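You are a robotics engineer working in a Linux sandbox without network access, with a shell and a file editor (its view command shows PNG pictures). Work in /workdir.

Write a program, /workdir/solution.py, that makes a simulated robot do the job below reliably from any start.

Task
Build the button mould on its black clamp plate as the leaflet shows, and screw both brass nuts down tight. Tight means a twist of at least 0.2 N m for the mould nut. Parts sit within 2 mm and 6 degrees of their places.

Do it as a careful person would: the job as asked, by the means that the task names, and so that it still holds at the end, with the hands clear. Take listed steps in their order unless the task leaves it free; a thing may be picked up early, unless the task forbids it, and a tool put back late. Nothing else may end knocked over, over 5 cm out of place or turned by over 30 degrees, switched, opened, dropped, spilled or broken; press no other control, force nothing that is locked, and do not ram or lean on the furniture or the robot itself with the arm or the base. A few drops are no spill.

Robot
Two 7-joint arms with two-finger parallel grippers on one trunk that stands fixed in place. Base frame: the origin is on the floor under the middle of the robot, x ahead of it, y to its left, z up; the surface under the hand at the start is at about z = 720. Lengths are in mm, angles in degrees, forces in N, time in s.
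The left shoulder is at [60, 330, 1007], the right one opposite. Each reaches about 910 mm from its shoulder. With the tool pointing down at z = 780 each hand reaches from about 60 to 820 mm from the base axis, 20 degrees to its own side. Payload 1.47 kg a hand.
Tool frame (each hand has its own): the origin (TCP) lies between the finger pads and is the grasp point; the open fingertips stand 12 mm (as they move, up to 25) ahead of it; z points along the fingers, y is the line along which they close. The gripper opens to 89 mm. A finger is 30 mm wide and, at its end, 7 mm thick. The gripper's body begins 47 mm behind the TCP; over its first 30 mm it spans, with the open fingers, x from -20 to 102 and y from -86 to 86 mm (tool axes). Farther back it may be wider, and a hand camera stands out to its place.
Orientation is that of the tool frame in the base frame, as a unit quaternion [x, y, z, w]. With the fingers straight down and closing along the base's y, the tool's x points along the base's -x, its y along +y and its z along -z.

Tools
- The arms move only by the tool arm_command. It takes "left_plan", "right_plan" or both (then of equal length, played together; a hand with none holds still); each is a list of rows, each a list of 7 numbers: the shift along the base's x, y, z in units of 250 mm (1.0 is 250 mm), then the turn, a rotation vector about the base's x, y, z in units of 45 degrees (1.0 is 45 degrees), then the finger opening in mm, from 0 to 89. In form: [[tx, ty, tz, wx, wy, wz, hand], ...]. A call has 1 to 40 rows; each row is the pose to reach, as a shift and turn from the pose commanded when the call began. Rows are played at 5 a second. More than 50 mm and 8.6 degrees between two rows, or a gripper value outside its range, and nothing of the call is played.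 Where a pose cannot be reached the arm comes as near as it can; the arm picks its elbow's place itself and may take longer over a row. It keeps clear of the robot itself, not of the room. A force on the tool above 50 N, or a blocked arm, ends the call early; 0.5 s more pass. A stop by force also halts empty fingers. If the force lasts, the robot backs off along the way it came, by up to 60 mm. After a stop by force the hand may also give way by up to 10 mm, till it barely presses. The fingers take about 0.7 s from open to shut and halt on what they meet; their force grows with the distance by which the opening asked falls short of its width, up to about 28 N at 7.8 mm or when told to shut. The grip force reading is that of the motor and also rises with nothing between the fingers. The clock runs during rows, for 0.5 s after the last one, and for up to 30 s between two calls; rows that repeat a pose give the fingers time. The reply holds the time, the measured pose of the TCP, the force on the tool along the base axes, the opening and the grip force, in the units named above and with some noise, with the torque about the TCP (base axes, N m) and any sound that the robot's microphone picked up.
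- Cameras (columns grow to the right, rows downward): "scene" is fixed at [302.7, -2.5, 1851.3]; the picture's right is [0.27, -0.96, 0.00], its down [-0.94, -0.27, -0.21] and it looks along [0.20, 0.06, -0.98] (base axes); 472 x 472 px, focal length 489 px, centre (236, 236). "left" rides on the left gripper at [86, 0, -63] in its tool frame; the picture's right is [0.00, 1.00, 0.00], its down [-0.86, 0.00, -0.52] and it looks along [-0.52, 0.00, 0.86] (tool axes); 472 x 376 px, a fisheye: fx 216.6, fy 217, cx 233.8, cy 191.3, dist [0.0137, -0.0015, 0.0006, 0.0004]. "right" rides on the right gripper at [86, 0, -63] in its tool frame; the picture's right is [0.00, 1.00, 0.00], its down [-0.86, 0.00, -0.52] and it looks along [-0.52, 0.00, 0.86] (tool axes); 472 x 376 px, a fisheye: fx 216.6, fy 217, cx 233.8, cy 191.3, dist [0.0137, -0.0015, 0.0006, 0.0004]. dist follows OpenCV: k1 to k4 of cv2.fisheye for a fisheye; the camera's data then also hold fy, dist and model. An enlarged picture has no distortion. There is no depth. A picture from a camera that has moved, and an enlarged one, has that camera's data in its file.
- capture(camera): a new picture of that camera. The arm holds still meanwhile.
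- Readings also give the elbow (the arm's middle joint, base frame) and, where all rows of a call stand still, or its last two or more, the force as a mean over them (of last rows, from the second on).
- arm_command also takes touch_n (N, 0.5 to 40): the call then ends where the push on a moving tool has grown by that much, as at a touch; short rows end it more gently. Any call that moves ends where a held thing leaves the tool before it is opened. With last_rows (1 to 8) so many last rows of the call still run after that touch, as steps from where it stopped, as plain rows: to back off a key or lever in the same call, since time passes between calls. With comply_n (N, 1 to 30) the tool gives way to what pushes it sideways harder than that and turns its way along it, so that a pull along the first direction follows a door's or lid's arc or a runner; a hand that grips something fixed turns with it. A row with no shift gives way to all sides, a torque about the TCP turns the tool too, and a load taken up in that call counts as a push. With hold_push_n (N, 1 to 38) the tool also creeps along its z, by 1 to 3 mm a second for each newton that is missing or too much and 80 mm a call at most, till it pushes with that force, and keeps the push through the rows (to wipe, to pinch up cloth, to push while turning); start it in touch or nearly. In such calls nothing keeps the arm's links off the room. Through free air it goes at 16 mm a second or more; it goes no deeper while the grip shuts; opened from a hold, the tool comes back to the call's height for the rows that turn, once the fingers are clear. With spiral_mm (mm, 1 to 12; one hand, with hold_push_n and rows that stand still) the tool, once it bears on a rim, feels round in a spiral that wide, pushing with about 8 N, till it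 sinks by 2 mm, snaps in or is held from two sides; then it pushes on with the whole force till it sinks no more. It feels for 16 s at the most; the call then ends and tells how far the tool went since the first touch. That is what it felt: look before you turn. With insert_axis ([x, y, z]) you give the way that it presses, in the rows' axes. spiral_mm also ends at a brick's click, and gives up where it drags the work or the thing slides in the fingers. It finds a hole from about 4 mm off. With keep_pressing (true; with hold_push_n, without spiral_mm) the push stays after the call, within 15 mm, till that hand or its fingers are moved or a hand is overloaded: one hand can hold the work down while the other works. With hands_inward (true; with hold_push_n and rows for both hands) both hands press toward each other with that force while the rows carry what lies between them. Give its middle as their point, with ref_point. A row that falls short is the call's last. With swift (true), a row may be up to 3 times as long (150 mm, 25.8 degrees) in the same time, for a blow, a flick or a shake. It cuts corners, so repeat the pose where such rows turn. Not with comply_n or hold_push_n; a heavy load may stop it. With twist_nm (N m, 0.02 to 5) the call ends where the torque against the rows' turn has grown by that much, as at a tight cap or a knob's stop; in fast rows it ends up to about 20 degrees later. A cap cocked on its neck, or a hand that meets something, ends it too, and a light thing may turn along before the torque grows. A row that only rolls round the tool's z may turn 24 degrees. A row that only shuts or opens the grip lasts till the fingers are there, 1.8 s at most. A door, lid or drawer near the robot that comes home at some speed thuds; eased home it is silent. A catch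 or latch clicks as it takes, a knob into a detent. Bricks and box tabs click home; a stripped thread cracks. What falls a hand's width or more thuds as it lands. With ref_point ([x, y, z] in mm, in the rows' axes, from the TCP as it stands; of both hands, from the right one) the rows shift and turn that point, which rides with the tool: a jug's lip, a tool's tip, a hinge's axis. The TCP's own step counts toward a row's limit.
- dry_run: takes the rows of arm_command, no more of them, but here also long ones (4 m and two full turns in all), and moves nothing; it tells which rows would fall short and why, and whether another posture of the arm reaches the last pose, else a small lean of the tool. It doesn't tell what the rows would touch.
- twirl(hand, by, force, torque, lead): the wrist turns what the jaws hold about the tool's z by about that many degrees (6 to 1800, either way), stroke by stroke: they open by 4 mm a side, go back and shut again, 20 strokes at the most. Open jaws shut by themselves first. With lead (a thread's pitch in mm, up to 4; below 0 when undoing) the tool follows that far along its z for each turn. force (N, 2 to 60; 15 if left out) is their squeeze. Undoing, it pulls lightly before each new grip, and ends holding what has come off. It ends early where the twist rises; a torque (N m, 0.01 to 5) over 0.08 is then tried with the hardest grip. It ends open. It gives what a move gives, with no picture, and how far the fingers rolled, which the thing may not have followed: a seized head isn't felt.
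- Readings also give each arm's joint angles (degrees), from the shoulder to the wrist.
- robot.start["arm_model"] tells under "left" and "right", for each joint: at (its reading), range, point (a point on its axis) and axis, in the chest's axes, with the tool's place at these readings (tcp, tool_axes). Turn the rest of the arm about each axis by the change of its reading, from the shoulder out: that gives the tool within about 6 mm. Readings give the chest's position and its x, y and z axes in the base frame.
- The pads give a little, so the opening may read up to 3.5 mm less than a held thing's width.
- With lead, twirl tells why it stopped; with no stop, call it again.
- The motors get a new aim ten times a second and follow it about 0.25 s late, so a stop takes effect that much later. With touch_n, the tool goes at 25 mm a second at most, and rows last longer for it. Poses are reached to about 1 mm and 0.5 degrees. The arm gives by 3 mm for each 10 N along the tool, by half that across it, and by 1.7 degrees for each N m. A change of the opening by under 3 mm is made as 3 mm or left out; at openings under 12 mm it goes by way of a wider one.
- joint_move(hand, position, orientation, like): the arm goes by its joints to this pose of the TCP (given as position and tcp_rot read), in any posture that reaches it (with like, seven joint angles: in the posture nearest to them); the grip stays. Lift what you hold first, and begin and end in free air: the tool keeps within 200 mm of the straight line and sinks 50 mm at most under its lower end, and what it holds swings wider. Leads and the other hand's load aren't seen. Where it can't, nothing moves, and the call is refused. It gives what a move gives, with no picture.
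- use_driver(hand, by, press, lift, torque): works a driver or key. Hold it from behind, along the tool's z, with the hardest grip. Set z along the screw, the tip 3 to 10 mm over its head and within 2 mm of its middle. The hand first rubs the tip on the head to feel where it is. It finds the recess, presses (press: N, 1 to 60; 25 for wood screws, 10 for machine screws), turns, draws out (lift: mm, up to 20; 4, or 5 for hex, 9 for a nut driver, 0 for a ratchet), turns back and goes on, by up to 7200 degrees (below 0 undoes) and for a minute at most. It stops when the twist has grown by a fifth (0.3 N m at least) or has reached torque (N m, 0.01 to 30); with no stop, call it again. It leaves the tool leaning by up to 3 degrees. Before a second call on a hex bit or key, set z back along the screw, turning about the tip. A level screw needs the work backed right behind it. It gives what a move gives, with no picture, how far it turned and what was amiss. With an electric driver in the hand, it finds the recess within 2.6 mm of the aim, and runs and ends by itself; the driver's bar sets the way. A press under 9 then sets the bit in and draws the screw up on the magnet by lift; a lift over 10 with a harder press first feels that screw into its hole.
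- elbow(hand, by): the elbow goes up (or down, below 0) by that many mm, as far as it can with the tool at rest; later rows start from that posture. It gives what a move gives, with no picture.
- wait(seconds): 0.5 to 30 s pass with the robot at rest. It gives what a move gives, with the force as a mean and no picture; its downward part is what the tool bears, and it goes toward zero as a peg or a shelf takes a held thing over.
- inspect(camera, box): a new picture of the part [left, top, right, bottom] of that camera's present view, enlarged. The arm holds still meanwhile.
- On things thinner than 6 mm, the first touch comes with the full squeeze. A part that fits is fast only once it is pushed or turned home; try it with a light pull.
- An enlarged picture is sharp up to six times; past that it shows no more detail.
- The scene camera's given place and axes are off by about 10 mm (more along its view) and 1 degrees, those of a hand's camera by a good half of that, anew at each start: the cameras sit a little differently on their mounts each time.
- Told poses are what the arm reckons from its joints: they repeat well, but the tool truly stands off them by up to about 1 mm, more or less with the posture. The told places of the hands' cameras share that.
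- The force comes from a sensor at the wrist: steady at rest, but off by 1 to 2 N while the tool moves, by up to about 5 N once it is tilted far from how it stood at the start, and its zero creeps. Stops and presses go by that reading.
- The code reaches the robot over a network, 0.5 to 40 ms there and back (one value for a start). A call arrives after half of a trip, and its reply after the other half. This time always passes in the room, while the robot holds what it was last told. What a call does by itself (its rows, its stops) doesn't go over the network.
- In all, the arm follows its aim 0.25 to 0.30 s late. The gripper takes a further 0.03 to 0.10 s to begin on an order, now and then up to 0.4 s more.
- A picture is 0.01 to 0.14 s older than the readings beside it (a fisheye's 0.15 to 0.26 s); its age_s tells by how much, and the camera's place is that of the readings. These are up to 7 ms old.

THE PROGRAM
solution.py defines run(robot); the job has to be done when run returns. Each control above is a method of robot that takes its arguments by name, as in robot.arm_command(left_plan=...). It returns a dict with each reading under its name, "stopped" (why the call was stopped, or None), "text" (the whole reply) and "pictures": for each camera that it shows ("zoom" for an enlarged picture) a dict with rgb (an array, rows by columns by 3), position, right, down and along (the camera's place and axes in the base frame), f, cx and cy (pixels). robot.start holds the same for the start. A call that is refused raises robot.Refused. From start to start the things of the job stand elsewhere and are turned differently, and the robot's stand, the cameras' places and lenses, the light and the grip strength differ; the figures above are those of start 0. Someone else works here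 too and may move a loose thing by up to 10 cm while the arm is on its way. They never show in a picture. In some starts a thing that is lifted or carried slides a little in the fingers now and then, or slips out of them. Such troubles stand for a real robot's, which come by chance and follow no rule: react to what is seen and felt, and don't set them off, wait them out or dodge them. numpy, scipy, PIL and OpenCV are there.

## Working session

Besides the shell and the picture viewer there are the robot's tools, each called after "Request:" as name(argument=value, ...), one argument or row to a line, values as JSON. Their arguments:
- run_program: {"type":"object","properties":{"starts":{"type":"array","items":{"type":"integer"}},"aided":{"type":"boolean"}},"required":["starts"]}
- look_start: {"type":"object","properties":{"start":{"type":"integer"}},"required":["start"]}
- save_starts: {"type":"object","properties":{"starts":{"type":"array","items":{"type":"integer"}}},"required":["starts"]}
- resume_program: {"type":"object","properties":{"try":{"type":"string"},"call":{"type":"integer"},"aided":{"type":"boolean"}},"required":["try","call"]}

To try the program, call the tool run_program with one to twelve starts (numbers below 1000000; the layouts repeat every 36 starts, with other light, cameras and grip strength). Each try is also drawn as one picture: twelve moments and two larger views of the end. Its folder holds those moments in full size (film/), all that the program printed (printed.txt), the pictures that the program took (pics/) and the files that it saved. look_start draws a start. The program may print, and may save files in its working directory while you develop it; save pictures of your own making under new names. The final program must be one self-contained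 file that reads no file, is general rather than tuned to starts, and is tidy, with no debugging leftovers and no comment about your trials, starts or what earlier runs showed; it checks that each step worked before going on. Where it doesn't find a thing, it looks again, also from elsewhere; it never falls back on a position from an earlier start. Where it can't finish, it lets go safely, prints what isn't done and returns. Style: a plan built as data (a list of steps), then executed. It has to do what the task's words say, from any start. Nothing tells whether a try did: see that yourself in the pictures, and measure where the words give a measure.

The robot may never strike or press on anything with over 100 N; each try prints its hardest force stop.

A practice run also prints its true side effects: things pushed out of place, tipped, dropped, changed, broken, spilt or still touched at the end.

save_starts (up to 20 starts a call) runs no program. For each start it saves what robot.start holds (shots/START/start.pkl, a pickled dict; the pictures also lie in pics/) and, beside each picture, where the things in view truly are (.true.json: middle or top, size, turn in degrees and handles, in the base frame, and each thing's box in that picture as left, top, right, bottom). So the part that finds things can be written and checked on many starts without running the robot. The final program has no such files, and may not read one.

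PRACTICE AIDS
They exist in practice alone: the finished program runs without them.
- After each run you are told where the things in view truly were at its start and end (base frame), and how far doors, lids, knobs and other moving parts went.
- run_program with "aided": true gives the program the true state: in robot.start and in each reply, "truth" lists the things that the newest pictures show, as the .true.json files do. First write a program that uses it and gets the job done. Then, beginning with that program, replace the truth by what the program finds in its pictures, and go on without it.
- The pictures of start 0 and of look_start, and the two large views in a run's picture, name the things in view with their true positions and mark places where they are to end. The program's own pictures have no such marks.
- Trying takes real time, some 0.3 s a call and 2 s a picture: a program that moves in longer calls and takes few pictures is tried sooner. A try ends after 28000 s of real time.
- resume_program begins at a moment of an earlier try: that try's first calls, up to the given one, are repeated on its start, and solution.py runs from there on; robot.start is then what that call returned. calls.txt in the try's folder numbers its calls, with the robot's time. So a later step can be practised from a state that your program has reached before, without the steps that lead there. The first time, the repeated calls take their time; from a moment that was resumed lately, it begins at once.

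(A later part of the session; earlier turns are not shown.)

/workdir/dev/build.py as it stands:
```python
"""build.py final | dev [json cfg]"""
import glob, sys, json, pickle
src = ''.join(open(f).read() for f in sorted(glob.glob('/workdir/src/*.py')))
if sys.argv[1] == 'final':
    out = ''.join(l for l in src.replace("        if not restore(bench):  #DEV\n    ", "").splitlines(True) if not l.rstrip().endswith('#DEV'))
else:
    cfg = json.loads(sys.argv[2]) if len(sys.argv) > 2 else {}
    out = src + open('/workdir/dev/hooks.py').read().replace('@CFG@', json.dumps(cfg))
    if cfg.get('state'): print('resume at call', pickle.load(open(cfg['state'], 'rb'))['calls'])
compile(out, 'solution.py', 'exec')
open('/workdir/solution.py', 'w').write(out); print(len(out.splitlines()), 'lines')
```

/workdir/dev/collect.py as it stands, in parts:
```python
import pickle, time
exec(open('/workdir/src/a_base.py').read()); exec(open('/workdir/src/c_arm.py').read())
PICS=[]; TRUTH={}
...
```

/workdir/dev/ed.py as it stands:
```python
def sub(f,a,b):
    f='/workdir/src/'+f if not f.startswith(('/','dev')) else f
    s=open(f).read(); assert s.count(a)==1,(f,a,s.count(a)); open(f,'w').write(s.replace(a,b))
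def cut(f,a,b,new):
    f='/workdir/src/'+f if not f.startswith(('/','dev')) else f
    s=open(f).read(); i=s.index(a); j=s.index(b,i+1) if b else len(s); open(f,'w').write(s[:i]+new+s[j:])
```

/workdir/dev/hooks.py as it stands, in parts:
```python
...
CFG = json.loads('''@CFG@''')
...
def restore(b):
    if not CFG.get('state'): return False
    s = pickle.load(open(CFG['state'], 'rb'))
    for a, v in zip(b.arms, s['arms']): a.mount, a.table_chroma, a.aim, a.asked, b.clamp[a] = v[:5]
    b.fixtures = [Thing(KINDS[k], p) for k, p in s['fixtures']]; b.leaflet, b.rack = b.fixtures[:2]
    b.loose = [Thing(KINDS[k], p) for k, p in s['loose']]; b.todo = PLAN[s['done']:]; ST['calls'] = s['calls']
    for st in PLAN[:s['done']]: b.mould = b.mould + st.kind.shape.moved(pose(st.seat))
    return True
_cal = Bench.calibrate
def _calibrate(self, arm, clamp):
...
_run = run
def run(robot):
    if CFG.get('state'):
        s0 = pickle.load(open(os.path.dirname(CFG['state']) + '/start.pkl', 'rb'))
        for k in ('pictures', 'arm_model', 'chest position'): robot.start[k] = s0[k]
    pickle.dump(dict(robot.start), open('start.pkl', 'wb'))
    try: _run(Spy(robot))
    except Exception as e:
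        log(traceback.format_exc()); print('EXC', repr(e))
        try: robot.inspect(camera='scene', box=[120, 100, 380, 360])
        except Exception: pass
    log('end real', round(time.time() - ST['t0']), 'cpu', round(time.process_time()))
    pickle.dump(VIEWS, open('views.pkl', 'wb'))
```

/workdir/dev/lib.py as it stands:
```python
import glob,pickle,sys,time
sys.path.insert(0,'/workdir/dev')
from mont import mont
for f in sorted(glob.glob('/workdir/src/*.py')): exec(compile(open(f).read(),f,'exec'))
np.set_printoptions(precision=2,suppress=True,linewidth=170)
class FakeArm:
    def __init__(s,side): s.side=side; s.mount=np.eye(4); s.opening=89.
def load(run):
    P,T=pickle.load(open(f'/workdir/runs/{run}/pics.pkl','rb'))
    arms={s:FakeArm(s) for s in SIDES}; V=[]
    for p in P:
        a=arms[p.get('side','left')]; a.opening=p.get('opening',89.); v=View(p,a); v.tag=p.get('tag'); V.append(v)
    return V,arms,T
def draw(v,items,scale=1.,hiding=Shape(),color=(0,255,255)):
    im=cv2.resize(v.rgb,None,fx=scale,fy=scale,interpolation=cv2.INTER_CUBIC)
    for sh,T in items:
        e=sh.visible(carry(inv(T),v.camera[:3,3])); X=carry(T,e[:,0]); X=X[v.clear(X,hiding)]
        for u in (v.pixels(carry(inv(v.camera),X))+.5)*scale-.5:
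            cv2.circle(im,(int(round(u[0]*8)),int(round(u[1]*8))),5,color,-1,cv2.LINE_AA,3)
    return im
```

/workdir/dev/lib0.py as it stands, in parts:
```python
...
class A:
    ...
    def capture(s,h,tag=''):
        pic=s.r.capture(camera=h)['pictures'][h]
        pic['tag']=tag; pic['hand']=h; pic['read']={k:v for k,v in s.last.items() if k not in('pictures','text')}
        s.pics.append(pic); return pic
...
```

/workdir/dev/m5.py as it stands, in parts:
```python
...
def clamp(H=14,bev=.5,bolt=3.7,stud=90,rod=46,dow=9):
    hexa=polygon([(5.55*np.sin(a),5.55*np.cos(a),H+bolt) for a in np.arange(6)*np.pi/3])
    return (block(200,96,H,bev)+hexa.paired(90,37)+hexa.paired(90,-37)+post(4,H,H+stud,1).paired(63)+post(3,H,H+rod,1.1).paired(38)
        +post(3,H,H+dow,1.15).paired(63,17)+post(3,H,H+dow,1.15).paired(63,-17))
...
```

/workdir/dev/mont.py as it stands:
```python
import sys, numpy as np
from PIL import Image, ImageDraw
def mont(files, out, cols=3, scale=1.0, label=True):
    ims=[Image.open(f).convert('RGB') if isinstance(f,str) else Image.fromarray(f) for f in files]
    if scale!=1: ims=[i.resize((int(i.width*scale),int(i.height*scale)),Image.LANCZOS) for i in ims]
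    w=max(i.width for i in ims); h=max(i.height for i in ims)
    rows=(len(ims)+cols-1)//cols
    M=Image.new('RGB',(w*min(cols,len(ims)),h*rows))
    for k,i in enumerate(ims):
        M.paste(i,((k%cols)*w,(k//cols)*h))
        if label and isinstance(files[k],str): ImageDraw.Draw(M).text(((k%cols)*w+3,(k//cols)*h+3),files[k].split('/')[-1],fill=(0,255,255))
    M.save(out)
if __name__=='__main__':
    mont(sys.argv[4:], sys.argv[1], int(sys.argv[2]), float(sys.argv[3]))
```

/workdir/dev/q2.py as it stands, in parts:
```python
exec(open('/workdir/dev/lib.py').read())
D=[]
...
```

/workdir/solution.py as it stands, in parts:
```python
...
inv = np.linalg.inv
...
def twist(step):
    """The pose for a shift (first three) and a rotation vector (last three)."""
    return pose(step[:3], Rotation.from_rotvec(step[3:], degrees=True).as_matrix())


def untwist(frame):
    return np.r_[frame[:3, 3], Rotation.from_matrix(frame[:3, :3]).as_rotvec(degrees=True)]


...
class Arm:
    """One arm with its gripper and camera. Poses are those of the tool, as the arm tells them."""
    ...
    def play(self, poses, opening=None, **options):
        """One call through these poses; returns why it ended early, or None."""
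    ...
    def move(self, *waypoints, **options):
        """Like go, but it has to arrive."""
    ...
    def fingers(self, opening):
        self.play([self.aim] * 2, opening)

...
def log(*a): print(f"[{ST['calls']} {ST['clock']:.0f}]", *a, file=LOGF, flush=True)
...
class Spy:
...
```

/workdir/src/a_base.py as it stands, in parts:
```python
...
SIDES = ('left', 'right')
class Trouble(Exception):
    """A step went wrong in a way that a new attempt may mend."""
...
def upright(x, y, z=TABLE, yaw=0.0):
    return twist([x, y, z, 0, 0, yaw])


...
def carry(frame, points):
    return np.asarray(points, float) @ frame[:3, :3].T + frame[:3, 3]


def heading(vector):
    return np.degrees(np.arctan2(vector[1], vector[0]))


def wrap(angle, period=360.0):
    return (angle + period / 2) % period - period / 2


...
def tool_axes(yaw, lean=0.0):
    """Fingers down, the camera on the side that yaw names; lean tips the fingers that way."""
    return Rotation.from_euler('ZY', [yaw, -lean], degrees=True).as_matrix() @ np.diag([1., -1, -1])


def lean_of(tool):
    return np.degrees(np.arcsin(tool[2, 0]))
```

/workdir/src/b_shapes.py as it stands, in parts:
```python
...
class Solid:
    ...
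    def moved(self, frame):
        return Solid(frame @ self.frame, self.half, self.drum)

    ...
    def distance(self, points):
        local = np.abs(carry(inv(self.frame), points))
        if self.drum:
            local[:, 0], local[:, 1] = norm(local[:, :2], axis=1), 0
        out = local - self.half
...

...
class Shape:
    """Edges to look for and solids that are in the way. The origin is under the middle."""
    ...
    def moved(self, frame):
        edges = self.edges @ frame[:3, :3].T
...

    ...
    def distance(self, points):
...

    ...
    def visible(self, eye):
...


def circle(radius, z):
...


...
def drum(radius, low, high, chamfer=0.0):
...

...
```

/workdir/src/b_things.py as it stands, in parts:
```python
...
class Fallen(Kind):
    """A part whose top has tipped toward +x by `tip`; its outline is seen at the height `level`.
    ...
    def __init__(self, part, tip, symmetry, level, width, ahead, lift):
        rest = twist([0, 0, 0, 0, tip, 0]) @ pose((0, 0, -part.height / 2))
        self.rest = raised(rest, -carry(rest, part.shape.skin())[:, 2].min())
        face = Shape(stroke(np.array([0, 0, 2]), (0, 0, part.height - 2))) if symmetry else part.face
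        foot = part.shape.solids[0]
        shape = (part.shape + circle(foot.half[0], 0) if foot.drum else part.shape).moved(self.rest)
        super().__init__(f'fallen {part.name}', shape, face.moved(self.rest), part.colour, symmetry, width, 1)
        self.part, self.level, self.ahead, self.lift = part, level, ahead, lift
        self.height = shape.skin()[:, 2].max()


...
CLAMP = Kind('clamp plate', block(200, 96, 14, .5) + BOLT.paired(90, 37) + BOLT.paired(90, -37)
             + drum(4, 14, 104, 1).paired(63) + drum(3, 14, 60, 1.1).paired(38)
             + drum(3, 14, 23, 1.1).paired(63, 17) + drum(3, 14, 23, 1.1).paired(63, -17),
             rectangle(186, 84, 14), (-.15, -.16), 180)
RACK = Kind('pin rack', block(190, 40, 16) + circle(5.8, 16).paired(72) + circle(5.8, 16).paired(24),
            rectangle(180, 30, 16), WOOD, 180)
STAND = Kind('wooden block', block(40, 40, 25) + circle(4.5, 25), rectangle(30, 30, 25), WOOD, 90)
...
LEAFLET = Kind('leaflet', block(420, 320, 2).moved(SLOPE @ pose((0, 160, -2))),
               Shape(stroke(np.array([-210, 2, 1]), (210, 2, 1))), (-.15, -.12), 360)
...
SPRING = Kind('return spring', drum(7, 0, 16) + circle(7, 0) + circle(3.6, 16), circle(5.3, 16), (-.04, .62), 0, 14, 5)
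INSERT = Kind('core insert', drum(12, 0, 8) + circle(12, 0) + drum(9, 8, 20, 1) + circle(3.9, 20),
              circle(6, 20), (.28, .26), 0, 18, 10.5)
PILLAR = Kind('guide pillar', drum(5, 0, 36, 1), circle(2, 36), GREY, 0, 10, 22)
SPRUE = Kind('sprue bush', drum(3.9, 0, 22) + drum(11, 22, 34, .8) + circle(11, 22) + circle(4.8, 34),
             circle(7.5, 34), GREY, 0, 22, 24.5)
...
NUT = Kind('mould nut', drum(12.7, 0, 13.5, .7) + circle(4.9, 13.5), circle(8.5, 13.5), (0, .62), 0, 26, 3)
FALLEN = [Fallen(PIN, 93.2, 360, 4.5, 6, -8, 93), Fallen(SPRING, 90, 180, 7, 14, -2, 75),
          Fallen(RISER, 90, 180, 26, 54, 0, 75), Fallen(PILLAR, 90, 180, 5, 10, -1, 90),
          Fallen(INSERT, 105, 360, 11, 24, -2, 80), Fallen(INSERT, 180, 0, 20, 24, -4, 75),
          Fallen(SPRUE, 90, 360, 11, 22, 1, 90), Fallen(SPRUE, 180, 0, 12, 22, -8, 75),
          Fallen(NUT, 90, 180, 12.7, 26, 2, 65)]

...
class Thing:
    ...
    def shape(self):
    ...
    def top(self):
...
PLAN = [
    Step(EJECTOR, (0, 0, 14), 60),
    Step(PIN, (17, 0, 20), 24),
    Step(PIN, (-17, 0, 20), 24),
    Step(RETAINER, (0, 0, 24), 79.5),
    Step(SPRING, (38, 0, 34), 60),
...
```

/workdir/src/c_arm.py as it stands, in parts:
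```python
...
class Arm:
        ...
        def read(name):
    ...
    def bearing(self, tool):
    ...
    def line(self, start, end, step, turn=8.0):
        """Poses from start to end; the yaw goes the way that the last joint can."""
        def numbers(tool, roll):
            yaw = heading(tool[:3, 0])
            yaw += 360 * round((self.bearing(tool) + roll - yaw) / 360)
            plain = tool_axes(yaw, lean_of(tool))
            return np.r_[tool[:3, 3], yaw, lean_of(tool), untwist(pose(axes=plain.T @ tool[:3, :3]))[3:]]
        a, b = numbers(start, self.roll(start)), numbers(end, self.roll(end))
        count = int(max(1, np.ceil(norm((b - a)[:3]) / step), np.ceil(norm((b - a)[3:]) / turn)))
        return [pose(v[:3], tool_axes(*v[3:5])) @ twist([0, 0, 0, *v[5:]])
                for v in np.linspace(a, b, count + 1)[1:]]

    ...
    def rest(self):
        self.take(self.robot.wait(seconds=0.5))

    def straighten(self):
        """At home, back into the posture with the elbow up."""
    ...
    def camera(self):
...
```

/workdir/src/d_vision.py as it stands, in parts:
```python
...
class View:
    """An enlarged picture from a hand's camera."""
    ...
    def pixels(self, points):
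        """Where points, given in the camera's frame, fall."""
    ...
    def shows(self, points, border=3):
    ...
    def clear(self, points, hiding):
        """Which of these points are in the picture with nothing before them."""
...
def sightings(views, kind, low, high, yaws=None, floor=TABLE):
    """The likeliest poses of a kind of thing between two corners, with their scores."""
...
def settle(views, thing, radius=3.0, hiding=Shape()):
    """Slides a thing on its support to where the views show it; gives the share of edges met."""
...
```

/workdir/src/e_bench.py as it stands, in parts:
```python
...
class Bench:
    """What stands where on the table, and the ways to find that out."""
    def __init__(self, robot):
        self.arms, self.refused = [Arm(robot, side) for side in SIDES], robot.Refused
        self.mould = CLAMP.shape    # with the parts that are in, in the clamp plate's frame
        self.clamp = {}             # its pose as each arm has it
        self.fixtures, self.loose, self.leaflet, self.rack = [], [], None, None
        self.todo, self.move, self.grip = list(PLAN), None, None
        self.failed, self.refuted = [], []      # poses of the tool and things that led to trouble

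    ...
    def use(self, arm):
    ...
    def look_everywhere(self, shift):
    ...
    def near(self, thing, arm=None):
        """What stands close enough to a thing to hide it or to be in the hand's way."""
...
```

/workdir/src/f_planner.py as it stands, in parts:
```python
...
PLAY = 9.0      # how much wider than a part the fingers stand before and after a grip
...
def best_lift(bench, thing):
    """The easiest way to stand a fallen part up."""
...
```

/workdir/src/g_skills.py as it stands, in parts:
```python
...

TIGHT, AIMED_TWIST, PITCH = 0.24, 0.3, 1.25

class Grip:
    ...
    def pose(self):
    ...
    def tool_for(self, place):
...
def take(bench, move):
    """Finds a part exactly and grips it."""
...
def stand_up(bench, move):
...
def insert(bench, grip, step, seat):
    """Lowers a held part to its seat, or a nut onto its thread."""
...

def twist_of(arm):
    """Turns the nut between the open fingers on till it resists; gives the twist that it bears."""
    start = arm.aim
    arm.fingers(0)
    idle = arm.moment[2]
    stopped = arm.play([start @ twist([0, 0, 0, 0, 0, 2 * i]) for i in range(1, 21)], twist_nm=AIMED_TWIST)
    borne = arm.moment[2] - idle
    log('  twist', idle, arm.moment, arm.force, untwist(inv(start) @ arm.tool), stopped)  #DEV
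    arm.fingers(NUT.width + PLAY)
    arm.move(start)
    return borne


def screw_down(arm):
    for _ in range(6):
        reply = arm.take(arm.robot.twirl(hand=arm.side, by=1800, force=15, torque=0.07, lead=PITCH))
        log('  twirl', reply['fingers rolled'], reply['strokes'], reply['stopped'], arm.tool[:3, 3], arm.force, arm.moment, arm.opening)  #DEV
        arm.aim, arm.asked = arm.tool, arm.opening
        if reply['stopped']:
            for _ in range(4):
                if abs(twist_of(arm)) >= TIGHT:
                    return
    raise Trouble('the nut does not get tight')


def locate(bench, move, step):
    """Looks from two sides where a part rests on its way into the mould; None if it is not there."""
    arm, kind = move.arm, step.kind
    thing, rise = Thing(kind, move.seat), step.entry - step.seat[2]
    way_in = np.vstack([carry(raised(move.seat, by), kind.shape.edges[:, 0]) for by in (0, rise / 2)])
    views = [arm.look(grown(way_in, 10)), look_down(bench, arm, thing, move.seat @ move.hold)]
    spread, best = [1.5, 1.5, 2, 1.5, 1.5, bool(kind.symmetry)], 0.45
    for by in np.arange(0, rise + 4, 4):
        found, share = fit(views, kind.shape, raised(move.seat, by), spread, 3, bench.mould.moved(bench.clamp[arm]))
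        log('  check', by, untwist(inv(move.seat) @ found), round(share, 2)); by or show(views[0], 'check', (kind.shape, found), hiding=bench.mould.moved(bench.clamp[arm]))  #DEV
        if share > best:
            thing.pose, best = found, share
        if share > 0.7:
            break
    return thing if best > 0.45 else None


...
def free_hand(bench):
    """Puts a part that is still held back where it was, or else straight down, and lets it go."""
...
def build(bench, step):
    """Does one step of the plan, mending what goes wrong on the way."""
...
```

View /tmp/m.png

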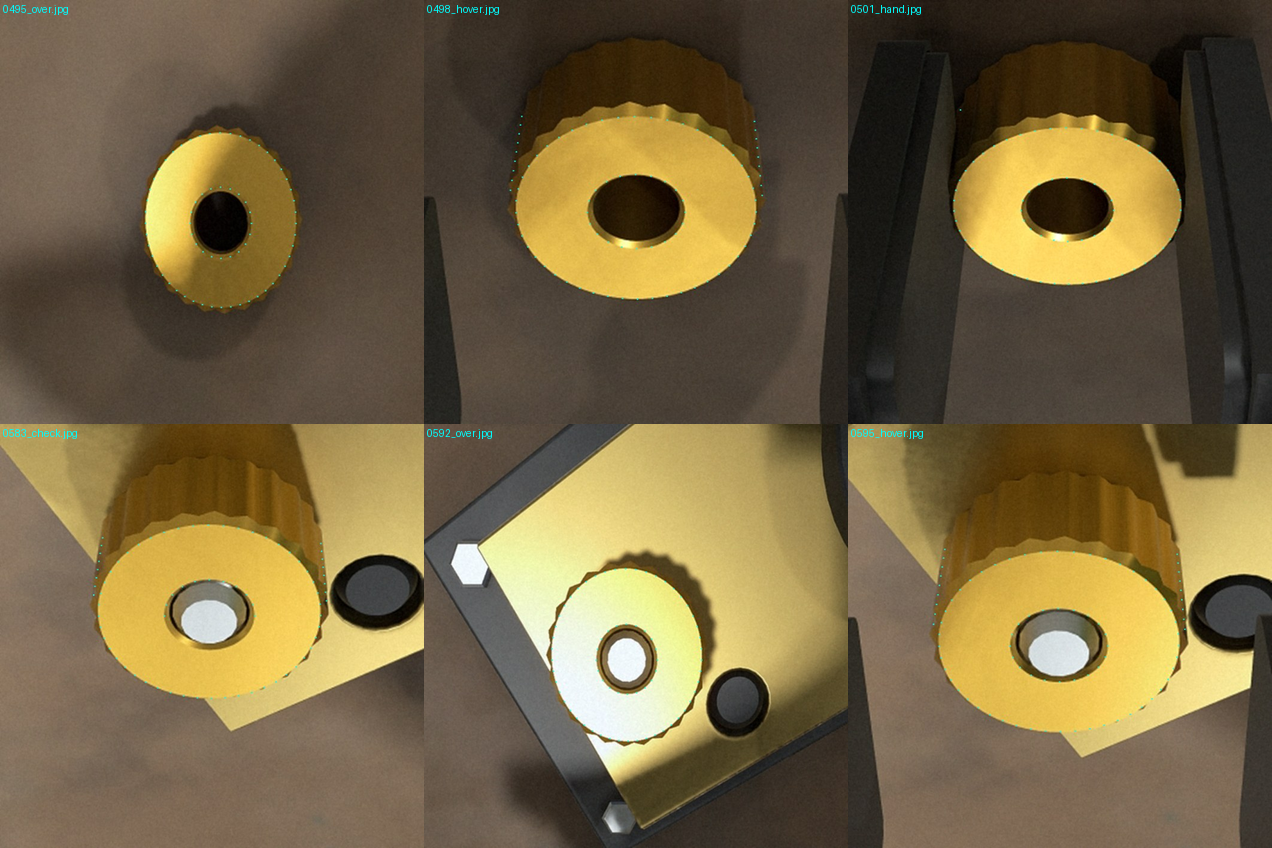

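```bash
cd /workdir; cat > /tmp/exp.py <<'E'

def run(robot):
    r=Spy(robot); s0 = pickle.load(open('/workdir/runs/014_start2/start.pkl', 'rb'))
    for k in ('pictures', 'arm_model', 'chest position'): robot.start[k] = s0[k]
    arm=Arm(r,'left')
    def nut():
        t=r.capture(camera='left')['truth']
        return [(x['middle'],x.get('turn')) for x in t if 'nut' in x['name'] and abs(x['middle'][0]-610)<9]
    log(r.capture(camera='left')['truth'][:2])
    T=arm.aim.copy(); T[:3,3]=(610.3,63,837.6); arm.move(T)
    log('start',nut())
    for rep in range(2):
        arm.fingers(0); log('shut',arm.opening,arm.moment,nut())
        for a in range(4,72,4):
            arm.play([T@twist([0,0,0,0,0,a-2]),T@twist([0,0,0,0,0,a]),T@twist([0,0,0,0,0,a])]); log(a,round(untwist(inv(T)@arm.tool)[5],1),arm.opening,arm.moment[2],nut() if a%12==0 else '')
        arm.fingers(36); log('open',arm.moment,nut()); arm.move(T@twist([0,0,0,0,0,0])); 
    for off in (0,10,20,30):
        S=T@twist([0,0,0,0,0,off]); arm.move(S); arm.fingers(0); log('shut',off,arm.opening,arm.moment[2],nut())
        st=arm.play([S @ twist([0, 0, 0, 0, 0, 2 * i]) for i in range(1, 36)], twist_nm=0.35); log(bool(st),round(untwist(inv(T)@arm.tool)[5],1),arm.moment[2],nut()); arm.fingers(36)
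E
python dev/build.py dev '{}' && cat /tmp/exp.py >> solution.py; grep -n "^51[0-3] " runs/016_start2/calls.txt
```

```text
1476 lines
510:510 905.2 s twirl
511:511 965.2 s twirl
512:512 988.9 s twirl
513:513 990.0 s arm_command
```

Request:
resume_program(
  try="016_start2",
  call=512,
  aided=true,
)

```text
start 2: the program crashed; ended at 994 s after 3 calls; force stops 0; side effects: none; picture: runs/017_start2/film.png
truly, at the start (base frame, mm): ejector plate middle [341.0, 48.0, 725.0], turned 178.0 degrees; retainer plate middle [524.0, 405.0, 725.0], turned 15.0 degrees; core plate middle [629.0, 237.0, 729.0], turned -91.0 degrees; cavity plate middle [609.0, -319.0, 731.0], turned -11.0 degrees; riser block middle [768.0, 174.0, 738.0], turned 164.0 degrees; ejector pin middle [735.0, 82.0, 754.0], turned -90.0 degrees; return spring middle [685.0, -186.0, 728.0], turned 30.0 degrees; core insert middle [427.0, -146.0, 730.0], turned -15.0 degrees; guide pillar middle [511.0, 261.0, 738.0], turned -36.0 degrees; riser block middle [708.0, 321.0, 738.0], turned -88.0 degrees; ejector pin middle [735.0, 34.0, 754.0], turned -90.0 degrees; return spring middle [559.0, 343.0, 728.0], turned -100.0 degrees; core insert middle [756.0, -193.0, 730.0], turned -155.0 degrees; guide pillar middle [571.0, 186.0, 738.0], turned -45.0 degrees; sprue bush middle [530.0, -113.0, 737.0], turned -11.0 degrees; locating ring middle [608.0, -193.0, 725.0], turned -73.0 degrees
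truly, at the end (base frame, mm): ejector plate middle [610.0, 0.0, 739.0], turned 90.0 degrees; retainer plate middle [610.0, 0.0, 749.0], turned -90.0 degrees; core plate middle [610.0, 1.0, 779.0], turned -90.0 degrees; cavity plate middle [612.0, -313.0, 731.0], turned -17.0 degrees; riser block middle [610.0, 63.0, 752.0], turned 90.0 degrees; ejector pin middle [610.0, 17.0, 770.0], turned -77.0 degrees; core insert middle [610.0, 17.0, 790.0], turned 16.0 degrees; guide pillar middle [627.0, -49.0, 792.0], turned 25.0 degrees; riser block middle [611.0, -63.0, 752.0], turned -90.0 degrees; ejector pin middle [610.0, -17.0, 770.0], turned -121.0 degrees; core insert middle [777.0, -231.0, 730.0], turned -152.0 degrees; guide pillar middle [556.0, 201.0, 725.0], turned -136.0 degrees; sprue bush middle [527.0, -102.0, 729.0], turned 7.0 degrees; locating ring middle [606.0, -184.0, 725.0], turned -73.0 degrees; mould nut middle [610.0, 63.0, 816.0], turned 35.0 degrees; mould nut middle [498.0, 58.0, 727.0], turned -42.0 degrees
Traceback (most recent call last):
  File "solution.py", line 1487, in run
    log('start',nut())
                ~~~^^
  File "solution.py", line 1484, in nut
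    return [(x['middle'],x.get('turn')) for x in t if 'nut' in x['name'] and abs(x['middle'][0]-610)<9]
                                                                                 ~^^^^^^^^^^
KeyError: 'middle'
```

```bash
cd /workdir; cut -c1-330 runs/017_start2/log.txt | grep -v '!stopped'
```

```text
[1 0] [{'name': 'ejector plate', 'centre': [610.0, 0.0, 739.0], 'size': [96.0, 50.0, 10.0], 'yaw': 90.0, 'tilt': 0, 'foot_top_z': [734.0, 744.0]}, {'name': 'retainer plate', 'centre': [610.0, 0.0, 749.0], 'size': [96.0, 50.0, 10.0], 'yaw': -90.0, 'tilt': 0, 'foot_top_z': [744.0, 754.0]}]
```

```bash
cd /workdir; sed -i "s/x\['middle'\],x.get('turn')/x['centre'][2],x.get('yaw')/; s/abs(x\['middle'\]\[0\]/abs(x['centre'][0]/" /tmp/exp.py; python dev/build.py dev '{}' && cat /tmp/exp.py >> solution.py
```

```text
1476 lines
```

Request:
resume_program(
  try="016_start2",
  call=512,
  aided=true,
)

```text
start 2: the program crashed; ended at 1078 s after 73 calls; force stops 0; side effects: none; picture: runs/018_start2/film.png
truly, at the start (base frame, mm): ejector plate middle [341.0, 48.0, 725.0], turned 178.0 degrees; retainer plate middle [524.0, 405.0, 725.0], turned 15.0 degrees; core plate middle [629.0, 237.0, 729.0], turned -91.0 degrees; cavity plate middle [609.0, -319.0, 731.0], turned -11.0 degrees; riser block middle [768.0, 174.0, 738.0], turned 164.0 degrees; ejector pin middle [735.0, 82.0, 754.0], turned -90.0 degrees; return spring middle [685.0, -186.0, 728.0], turned 30.0 degrees; core insert middle [427.0, -146.0, 730.0], turned -15.0 degrees; guide pillar middle [511.0, 261.0, 738.0], turned -36.0 degrees; riser block middle [708.0, 321.0, 738.0], turned -88.0 degrees; ejector pin middle [735.0, 34.0, 754.0], turned -90.0 degrees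; return spring middle [559.0, 343.0, 728.0], turned -100.0 degrees; core insert middle [756.0, -193.0, 730.0], turned -155.0 degrees; guide pillar middle [571.0, 186.0, 738.0], turned -45.0 degrees; sprue bush middle [530.0, -113.0, 737.0], turned -11.0 degrees; locating ring middle [608.0, -193.0, 725.0], turned -73.0 degrees
truly, at the end (base frame, mm): ejector plate middle [610.0, 0.0, 739.0], turned 90.0 degrees; retainer plate middle [610.0, 0.0, 749.0], turned -90.0 degrees; core plate middle [610.0, 1.0, 779.0], turned -90.0 degrees; cavity plate middle [612.0, -313.0, 731.0], turned -17.0 degrees; riser block middle [610.0, 63.0, 752.0], turned 90.0 degrees; core insert middle [610.0, 17.0, 790.0], turned 16.0 degrees; guide pillar middle [627.0, -49.0, 792.0], turned 25.0 degrees; riser block middle [611.0, -63.0, 752.0], turned -90.0 degrees; ejector pin middle [610.0, -17.0, 770.0], turned -121.0 degrees; core insert middle [777.0, -231.0, 730.0], turned -152.0 degrees; guide pillar middle [556.0, 201.0, 725.0], turned -136.0 degrees; sprue bush middle [527.0, -102.0, 729.0], turned 7.0 degrees; locating ring middle [606.0, -184.0, 725.0], turned -73.0 degrees; mould nut middle [610.0, 63.0, 816.0], turned 25.0 degrees; mould nut middle [498.0, 58.0, 727.0], turned -42.0 degrees; leaflet middle [925.0, -12.0, 853.0], turned -90.0 degrees
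Traceback (most recent call last):
  File "solution.py", line 1494, in run
    S=T@twist([0,0,0,0,0,off]); arm.move(S); arm.fingers(0); log('shut',off,arm.opening,arm.moment[2],nut())
                                ~~~~~~~~^^^
  File "solution.py", line 475, in move
    raise Trouble(f'the {self.side} hand did not get there ({stopped or "out of reach"})')
<run_path>.Trouble: the left hand did not get there (out of reach)
```

```bash
cd /workdir; cut -c1-130 runs/018_start2/log.txt | grep -v '!stopped' | tail -n +2
```

```text
[3 994] start [(816.0, 35.0)]
[5 995] shut 25.2 [-0.05  0.02  0.  ] [(816.0, 35.0)]
[6 996] 4 3.3 25.2 0.23 
[7 997] 8 7.4 25.2 0.29 
[9 999] 12 11.3 25.6 0.28 [(816.0, 28.0)]
[10 1000] 16 15.4 25.6 0.31 
[11 1001] 20 19.4 25.6 0.25 
[13 1002] 24 23.4 26.0 0.18 [(816.0, 25.0)]
[14 1003] 28 27.9 26.0 0.14 
[15 1005] 32 31.6 25.6 0.09 
[17 1006] 36 36.0 25.6 0.0 [(816.0, 25.0)]
[18 1007] 40 39.8 25.2 0.11 
[19 1008] 44 43.4 25.2 0.3 
[21 1009] 48 47.3 25.6 0.24 [(816.0, 25.0)]
[22 1011] 52 51.5 26.0 0.2 
[23 1012] 56 55.7 26.0 0.17 
[25 1013] 60 59.8 26.0 0.11 [(816.0, 25.0)]
[26 1014] 64 63.8 25.6 0.07 
[27 1016] 68 67.6 25.2 0.03 
[29 1017] open [-0.08 -0.03  0.01] [(816.0, 25.0)]
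[32 1020] shut 26.0 [-0.05  0.03  0.  ] [(816.0, 25.0)]
[33 1022] 4 3.7 25.6 0.07 
[34 1023] 8 7.5 25.2 0.02 
[36 1024] 12 11.7 25.2 0.22 [(816.0, 25.0)]
[37 1025] 16 15.1 25.6 0.31 
[38 1026] 20 19.5 25.6 0.25 
[40 1028] 24 23.5 26.0 0.18 [(816.0, 25.0)]
[41 1029] 28 27.4 26.0 0.14 
[42 1030] 32 31.7 25.6 0.09 
[44 1031] 36 36.1 25.6 0.0 [(816.0, 25.0)]
[45 1032] 40 39.7 25.2 0.11 
[46 1034] 44 43.5 25.2 0.28 
[48 1035] 48 47.4 25.6 0.27 [(816.0, 25.0)]
[49 1036] 52 51.5 26.0 0.19 
[50 1038] 56 55.7 26.0 0.13 
[52 1039] 60 59.7 26.0 0.11 [(816.0, 25.0)]
[53 1040] 64 63.8 25.6 0.06 
[54 1042] 68 67.6 25.2 0.03 
[56 1044] open [-0.07  0.    0.01] [(816.0, 25.0)]
[60 1049] shut 0 26.0 0.01 [(816.0, 25.0)]
[62 1058] False 69.6 0.12 [(816.0, 25.0)]
[66 1063] shut 10 25.2 0.02 [(816.0, 25.0)]
[68 1073] False 79.5 0.24 [(816.0, 25.0)]
[71 1077]     MISS [-1.    0.68  0.4  -0.04  0.06 88.72] [0.  0.5 0.4]
[73 1078]     MISS [-1.    0.68  0.4  -0.04  0.06 88.72] [0.1 0.5 0.3]
```

```bash
cd /workdir; for r in 011_start1 014_start2 014_start3 010_start1; do echo $r $(grep -h "gripper_force" runs/$r/raw.txt | awk '{print $2}' | sort -n | tail -40 | head -1); done
cat > /tmp/e5.py <<'E'
import sys; sys.path.insert(0,'/workdir/dev')
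from ed import *
sub('g_skills.py', "TIGHT, AIMED_TWIST, PITCH = 0.24, 0.3, 1.25", "TIGHT, AIMED_TWIST = 0.2, 0.28      # N m\nPITCH = 1.25")
cut('g_skills.py', "def twist_of(", "def locate(", '''def tighten(arm, tool):
    """Turns the nut on in small steps with the hardest grip; gives the greatest twist that it bore."""
    arm.move(tool @ twist([0, 0, 0, 0, 0, -35]))
    idle = np.mean([arm.rest().moment[2] for _ in range(3)])
    arm.fingers(0)
    borne = []
    for angle in np.arange(-32, 36, 3):
        arm.play([tool @ twist([0, 0, 0, 0, 0, angle])] * 2)
        borne.append(arm.moment[2] - idle)
        if borne[-1] > AIMED_TWIST:
            break
    log('  tighten', round(idle, 3), np.array(borne))  #DEV
    arm.fingers(NUT.width + PLAY)
    return max(borne)


def screw_down(arm, tool):
    """Runs the nut down its stud till it bears, then tightens it."""
    for margin in (0.04, 0.04, 0.04, 0.04, 0.02, 0.01, 0):
        reply = arm.take(arm.robot.twirl(hand=arm.side, by=1800, force=15, torque=0.07, lead=PITCH))
        log('  twirl', reply['fingers rolled'], reply['strokes'], reply['stopped'], arm.tool[:3, 3], arm.joints[6], arm.opening)  #DEV
        arm.aim, arm.asked = arm.tool, arm.opening
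        if reply['stopped'] and tighten(arm, tool) > TIGHT + margin:
            return
    raise Trouble('the nut does not get tight')


''')
sub('g_skills.py', "        screw_down(arm)\n", "        screw_down(arm, grip.tool_for(move.seat))\n")
sub('c_arm.py', "        self.take(self.robot.wait(seconds=0.5))\n", "        self.take(self.robot.wait(seconds=0.5))\n        return self\n")
cut('c_arm.py', "        def numbers(tool, roll):", "        count = int(", '''        def numbers(tool):
            yaw, roll = heading(tool[:3, 0]), self.roll(tool)
            if abs(roll) > 165 and abs(wrap(roll - self.joints[6])) < 25:
                roll = self.joints[6]
            yaw += 360 * round((self.bearing(tool) + roll - yaw) / 360)
            plain = tool_axes(yaw, lean_of(tool))
            return np.r_[tool[:3, 3], yaw, lean_of(tool), untwist(pose(axes=plain.T @ tool[:3, :3]))[3:]]
        a, b = numbers(start), numbers(end)
''')
sub('dev/hooks.py', "    try: _run(Spy(robot))\n", "    try:\n        if CFG.get('exp'): exec(open(CFG['exp']).read(), globals()); exp(Spy(robot))\n        else: _run(Spy(robot))\n")
sub('dev/hooks.py', "        s0 = pickle.load(open(os.path.dirname(CFG['state']) + '/start.pkl', 'rb'))", "        s0 = pickle.load(open(os.path.dirname(CFG['state']) + '/start.pkl', 'rb'))")
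sub('dev/hooks.py', "_cal = Bench.calibrate", '''def truth(robot, side, *names):
    t = robot.capture(camera=side).get('truth') or []
    return [(x['name'], x['centre'], x.get('yaw'), x.get('tilt')) for x in t if any(n in x['name'] for n in names) and 'centre' in x]
_cal = Bench.calibrate''')
E
python /tmp/e5.py
cat > dev/x1.py <<'E'
def exp(robot):
    b=Bench(robot); restore(b)
    for a in b.arms: a.aim=a.tool; a.asked=a.opening
    b.mould+=PILLAR.shape.moved(pose((-49,-16,54)))+NUT.shape.moved(pose((63,0,90)))
    b.todo=[PLAN[i] for i in (11,10,13,14,15,17)]; b.loose=[]
    b.look_everywhere(0)
    for t in list(b.loose):
        if t.astray:
            m=best_lift(b,t); log('lift',t.kind.name,m.cost)
            if m.arm:
                log(m.arm.side,untwist(m.start),untwist(m.seat),round(m.arm.roll(m.start@m.hold)),round(m.arm.roll(m.seat@m.hold)))
                try: stand_up(b,m)
                except Trouble as e: log('TROUBLE',e); free_hand(b)
                log(truth(robot,m.arm.side,t.kind.part.name))
    build(b,b.todo[0]); b.use(None)
E
python dev/build.py dev '{"state":"/workdir/runs/014_start2/state_10.pkl","exp":"/workdir/dev/x1.py"}'
```

```text
011_start1 27.5
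014_start2 27.9
014_start3 0.2
010_start1
resume at call 345
1487 linesgrep: runs/010_start1/raw.txt: No such file or directory
```

Request:
resume_program(
  try="016_start2",
  call=512,
  aided=true,
)

```text
start 2: the program ran to its end; ended at 1051 s after 44 calls; force stops 0; side effects: none; picture: runs/019_start2/film.png
truly, at the start (base frame, mm): ejector plate middle [341.0, 48.0, 725.0], turned 178.0 degrees; retainer plate middle [524.0, 405.0, 725.0], turned 15.0 degrees; core plate middle [629.0, 237.0, 729.0], turned -91.0 degrees; cavity plate middle [609.0, -319.0, 731.0], turned -11.0 degrees; riser block middle [768.0, 174.0, 738.0], turned 164.0 degrees; ejector pin middle [735.0, 82.0, 754.0], turned -90.0 degrees; return spring middle [685.0, -186.0, 728.0], turned 30.0 degrees; core insert middle [427.0, -146.0, 730.0], turned -15.0 degrees; guide pillar middle [511.0, 261.0, 738.0], turned -36.0 degrees; riser block middle [708.0, 321.0, 738.0], turned -88.0 degrees; ejector pin middle [735.0, 34.0, 754.0], turned -90.0 degrees; return spring middle [559.0, 343.0, 728.0], turned -100.0 degrees; core insert middle [756.0, -193.0, 730.0], turned -155.0 degrees; guide pillar middle [571.0, 186.0, 738.0], turned -45.0 degrees; sprue bush middle [530.0, -113.0, 737.0], turned -11.0 degrees; locating ring middle [608.0, -193.0, 725.0], turned -73.0 degrees
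truly, at the end (base frame, mm): ejector plate middle [610.0, 0.0, 739.0], turned 90.0 degrees; retainer plate middle [610.0, 0.0, 749.0], turned -90.0 degrees; core plate middle [610.0, 1.0, 779.0], turned -90.0 degrees; cavity plate middle [612.0, -313.0, 731.0], turned -17.0 degrees; riser block middle [610.0, 63.0, 752.0], turned 90.0 degrees; core insert middle [610.0, 17.0, 790.0], turned 16.0 degrees; guide pillar middle [627.0, -49.0, 792.0], turned 25.0 degrees; riser block middle [611.0, -63.0, 752.0], turned -90.0 degrees; ejector pin middle [610.0, -17.0, 770.0], turned -121.0 degrees; core insert middle [777.0, -231.0, 730.0], turned -152.0 degrees; guide pillar middle [556.0, 201.0, 725.0], turned -136.0 degrees; sprue bush middle [527.0, -102.0, 729.0], turned 7.0 degrees; locating ring middle [606.0, -184.0, 725.0], turned -73.0 degrees; mould nut middle [610.0, 63.0, 816.0], turned 35.0 degrees; mould nut middle [498.0, 58.0, 727.0], turned -42.0 degrees
EXC AttributeError("'Kind' object has no attribute 'ahead'")
```

```bash
cd /workdir; cut -c1-420 runs/019_start2/log.txt
```

```text
[388 1021]   rated [('cavity plate', 0.63, 0.93, 612, -313, 720, 163), ('locating ring', 0.78, 0.74, 607, -185, 720, 0)]
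[388 1021]   rated [('mould nut', 0.65, 0.78, 498, 58, 720, 0), ('guide pillar', 0.9, 0.49, 657, 96, 734, 0), ('guide pillar', 0.92, 0.47, 592, -96, 734, 0), ('mould nut', 0.61, 0.7, 619, 68, 824, 0), ('fallen guide pillar', 0.47, 0.77, 556, 201, 720, 135), ('guide pillar', 0.55, 0.59, 634, -54, 788, 0), ('fallen core insert', 0.63, 0.45, 778, -233, 720, 0)]
[388 1021] stock 5 of 6 gone [] new [('cavity plate', 612, -313, 163), ('locating ring', 607, -185, 0), ('mould nut', 498, 58, 0), ('guide pillar', 657, 96, 0), ('fallen core insert', 778, -233, 0)]
[388 1021] Traceback (most recent call last):
  File "solution.py", line 1480, in run
    if CFG.get('exp'): exec(open(CFG['exp']).read(), globals()); exp(Spy(robot))
                                                                 ~~~^^^^^^^^^^^^
  File "<string>", line 9, in exp
  File "solution.py", line 1045, in best_lift
    hold, tilt = hold_at(kind, BACKHAND, kind.ahead, kind.width), twist([0, 0, 0, 0, -kind.lift, 0])
                                         ^^^^^^^^^^
AttributeError: 'Kind' object has no attribute 'ahead'

[388 1021] end real 115 cpu 62
```

```bash
cd /workdir; cat > dev/stock.py <<'E'
exec(open('/workdir/dev/lib.py').read())
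KINDS={k.name:k for k in [CLAMP,RACK,STAND,LEAFLET]+[s.kind for s in PLAN]}; KINDS.update(dict(enumerate(FALLEN)))
def log(*a): print(*a)
def show(*a,**k): pass
class FakeRobot:
    Refused=KeyError
    def __init__(s,start): s.start=start
def bench_of(state):
    import os
    s=pickle.load(open(state,'rb')); b=Bench(FakeRobot(pickle.load(open(os.path.dirname(state)+'/start.pkl','rb'))))
    for a,v in zip(b.arms,s['arms']): a.mount,a.table_chroma,a.aim,a.asked,b.clamp[a]=v[:5]
    b.fixtures=[Thing(KINDS[k],p) for k,p in s['fixtures']]; b.leaflet,b.rack=b.fixtures[:2]
    b.loose=[Thing(KINDS[k],p) for k,p in s['loose']]; b.todo=PLAN[s['done']:]
    for st in PLAN[:s['done']]: b.mould=b.mould+st.kind.shape.moved(pose(st.seat))
    return b
def views_of(b,f):
    d=pickle.load(open(f,'rb')); V=[]
    for pic,side,at,op in d['views']:
        a=b.arms[SIDES.index(side)]; a.tool,a.opening=at,op; V.append(View(pic,a))
    return V,d
def crops(V,thing,half=35,n=4,out=220,overlay=True,hiding=Shape()):
    ims=[]
    for v in V:
        if v.shows(thing.top[None],20)[0]:
            c=carry(inv(v.camera),(thing.top+thing.pose[:3,3])/2); u=v.pixels(c); r=half*v.focal/c[2]; s=out/(2*r)
            M=np.array([[s,0,out/2-s*u[0]],[0,s,out/2-s*u[1]]]); im=cv2.warpAffine(v.rgb,M,(out,out),flags=cv2.INTER_CUBIC)
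            if overlay:
                e=thing.kind.shape.visible(carry(inv(thing.pose),v.camera[:3,3])); X=carry(thing.pose,e[:,0]); X=X[v.clear(X,hiding)]
                for p in v.pixels(carry(inv(v.camera),X))@M[:,:2].T+M[:,2]: cv2.circle(im,(int(p[0]*8),int(p[1]*8)),5,(0,255,255),-1,cv2.LINE_AA,3)
            ims.append(im)
    return (ims+[np.zeros((out,out,3),np.uint8)]*n)[:n]
E
cat > /tmp/t.py <<'E'
exec(open('/workdir/dev/stock.py').read())
b=bench_of('/workdir/runs/014_start2/state_10.pkl'); b.loose=[]
V,d=views_of(b,'/workdir/runs/019_start2/stock_0388.pkl')
ims=[]
for k,xy in ((FALLEN[3],(556,201)),(FALLEN[6],(527,-102)),(INSERT,(777,-231)),(FALLEN[5],(777,-231))):
    xy=np.array(xy); S=sightings(V,k,xy-25,xy+25); print(k.name,[(round(s,2),untwist(t.pose)[[0,1,5]]) for s,t in S[:3]])
    t=S[0][1]; print(settle(V,t),untwist(t.pose)); ims+=crops(V,t,n=5)
t=Thing(PILLAR,upright(657,96,734)); print(settle(V,t,hiding=b.near(t))); ims+=crops(V,t,n=5)
mont(ims,'/tmp/m.png',5)
E
python /tmp/t.py
```

```text
fallen guide pillar [(0.47, array([556.  , 201.  , 133.82]))]
0.7673921200750469 [556.44 200.62 720.     0.     0.   134.56]
fallen sprue bush [(0.26, array([ 527.  , -104.  ,  100.88])), (0.15, array([526.  , -93.  ,  95.84])), (0.1, array([ 530.  , -116.  ,  -77.53]))]
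0.4803663152203298 [ 527.66 -105.14  720.      0.      0.    101.18]
core insert [(0.28, array([ 777., -232.,    0.]))]
0.32083333333333336 [ 777.85 -232.63  720.      0.      0.      0.  ]
fallen core insert [(0.63, array([ 778., -233.,    0.])), (0.06, array([ 778., -248.,    0.]))]
0.4492194226023073 [ 778.3  -232.84  720.      0.      0.      0.  ]
0.37322515212981744
```

View /tmp/m.png

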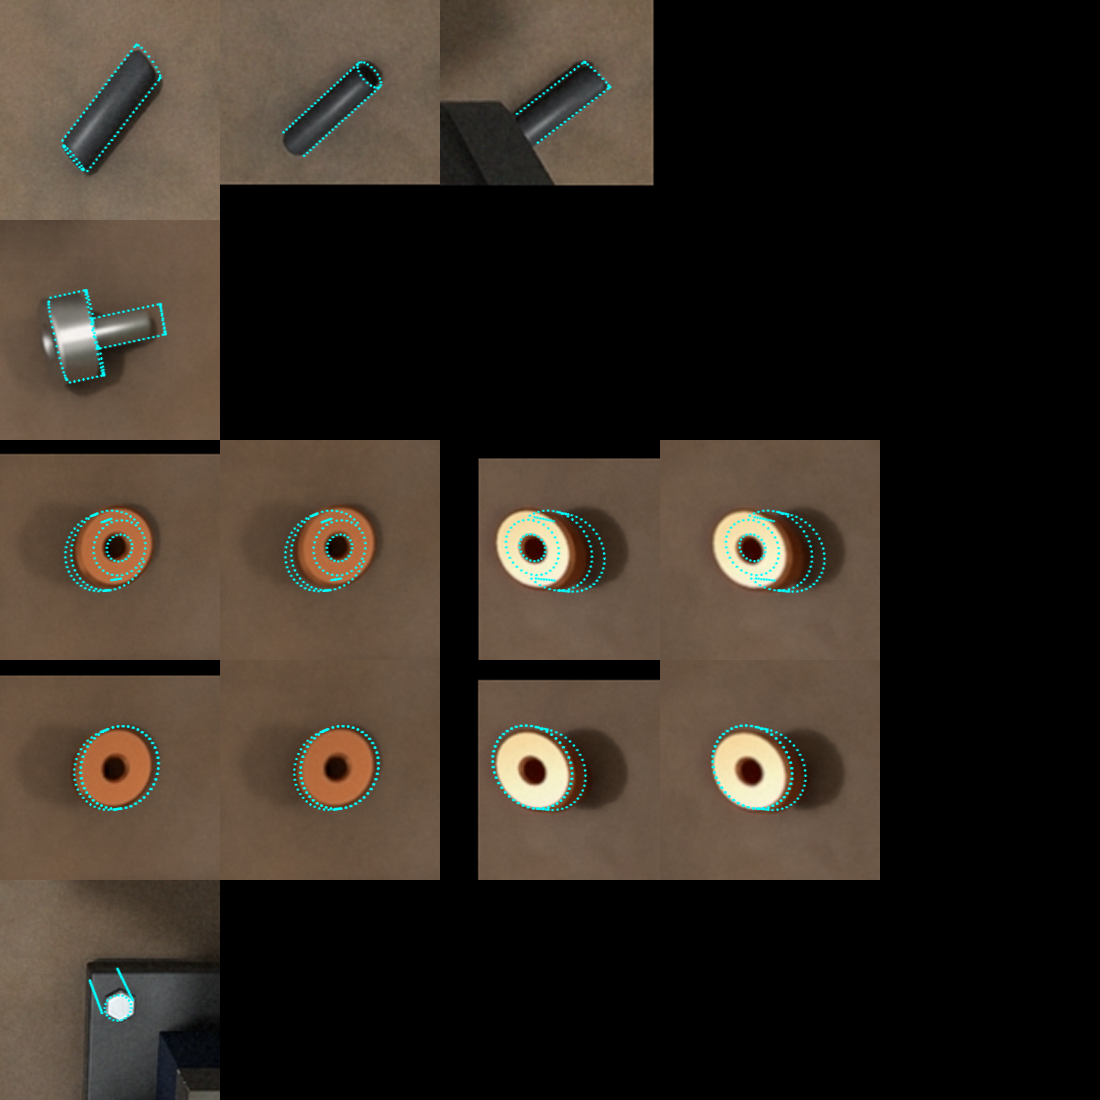

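```bash
cd /workdir; cat > /tmp/e6.py <<'E'
import sys; sys.path.insert(0,'/workdir/dev')
from ed import *
cut('b_things.py', "        foot = part.shape.solids[0]", "        super().__init__", '''        rims = [circle(solid.half[0], solid.frame[2, 3] + end * (solid.half[2] - 0.5))
                for solid in part.shape.solids if solid.drum for end in (1, -1)]
        inner = part.shape.edges[:, 0]
        keep = part.shape.distance(inner * (1.25, 1.25, 1)) < 0.1 if rims else np.ones(len(inner), bool)
        shape = sum(rims, Shape(part.shape.edges[keep], part.shape.solids)).moved(self.rest)
''')
sub('b_things.py', "drum(9, 8, 20, 1) + circle(3.9, 20),", "drum(9, 8, 20, 1) + circle(3.9, 20).at((0, 0, 0), (0, 0, -20)),")
sub('b_things.py', "Fallen(SPRUE, 90, 360, 11, 22, 1, 90), Fallen(SPRUE, 180, 0, 12, 22, -8, 75),\n          Fallen(NUT", "Fallen(SPRUE, 90, 360, 11, 22, 1, 90), Fallen(SPRUE, 72, 360, 10, 22, 1, 72),\n          Fallen(SPRUE, 180, 0, 12, 22, -8, 75), Fallen(NUT")
E
python /tmp/e6.py
cat > /tmp/t.py <<'E'
exec(open('/workdir/dev/stock.py').read())
b=bench_of('/workdir/runs/014_start2/state_10.pkl'); b.loose=[]
V,d=views_of(b,'/workdir/runs/019_start2/stock_0388.pkl')
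ims=[]
for k,xy in ((FALLEN[3],(556,201)),(FALLEN[7],(527,-102)),(FALLEN[5],(777,-231))):
    xy=np.array(xy); S=sightings(V,k,xy-25,xy+25); print(k.name,[(round(s,2),untwist(t.pose)[[0,1,5]]) for s,t in S[:3]])
    t=S[0][1]; print(settle(V,t),untwist(t.pose)); ims+=crops(V,t,n=4,half=25,out=300)
mont(ims,'/tmp/m.png',4)
E
python /tmp/t.py
```

```text
fallen guide pillar [(0.44, array([556.  , 202.  , 135.58]))]
0.6995910618565473 [556.74 200.36 720.     0.     0.   134.6 ]
fallen sprue bush [(0.43, array([ 527.  , -104.  ,  105.94])), (0.05, array([551. , -80. , -77.5]))]
0.6217609730301428 [ 527.63 -102.7   720.      0.      0.    105.88]
fallen core insert [(0.63, array([ 778., -232.,    0.])), (0.05, array([ 778., -248.,    0.]))]
0.435845015576324 [ 777.34 -232.43  720.      0.      0.      0.  ]
```

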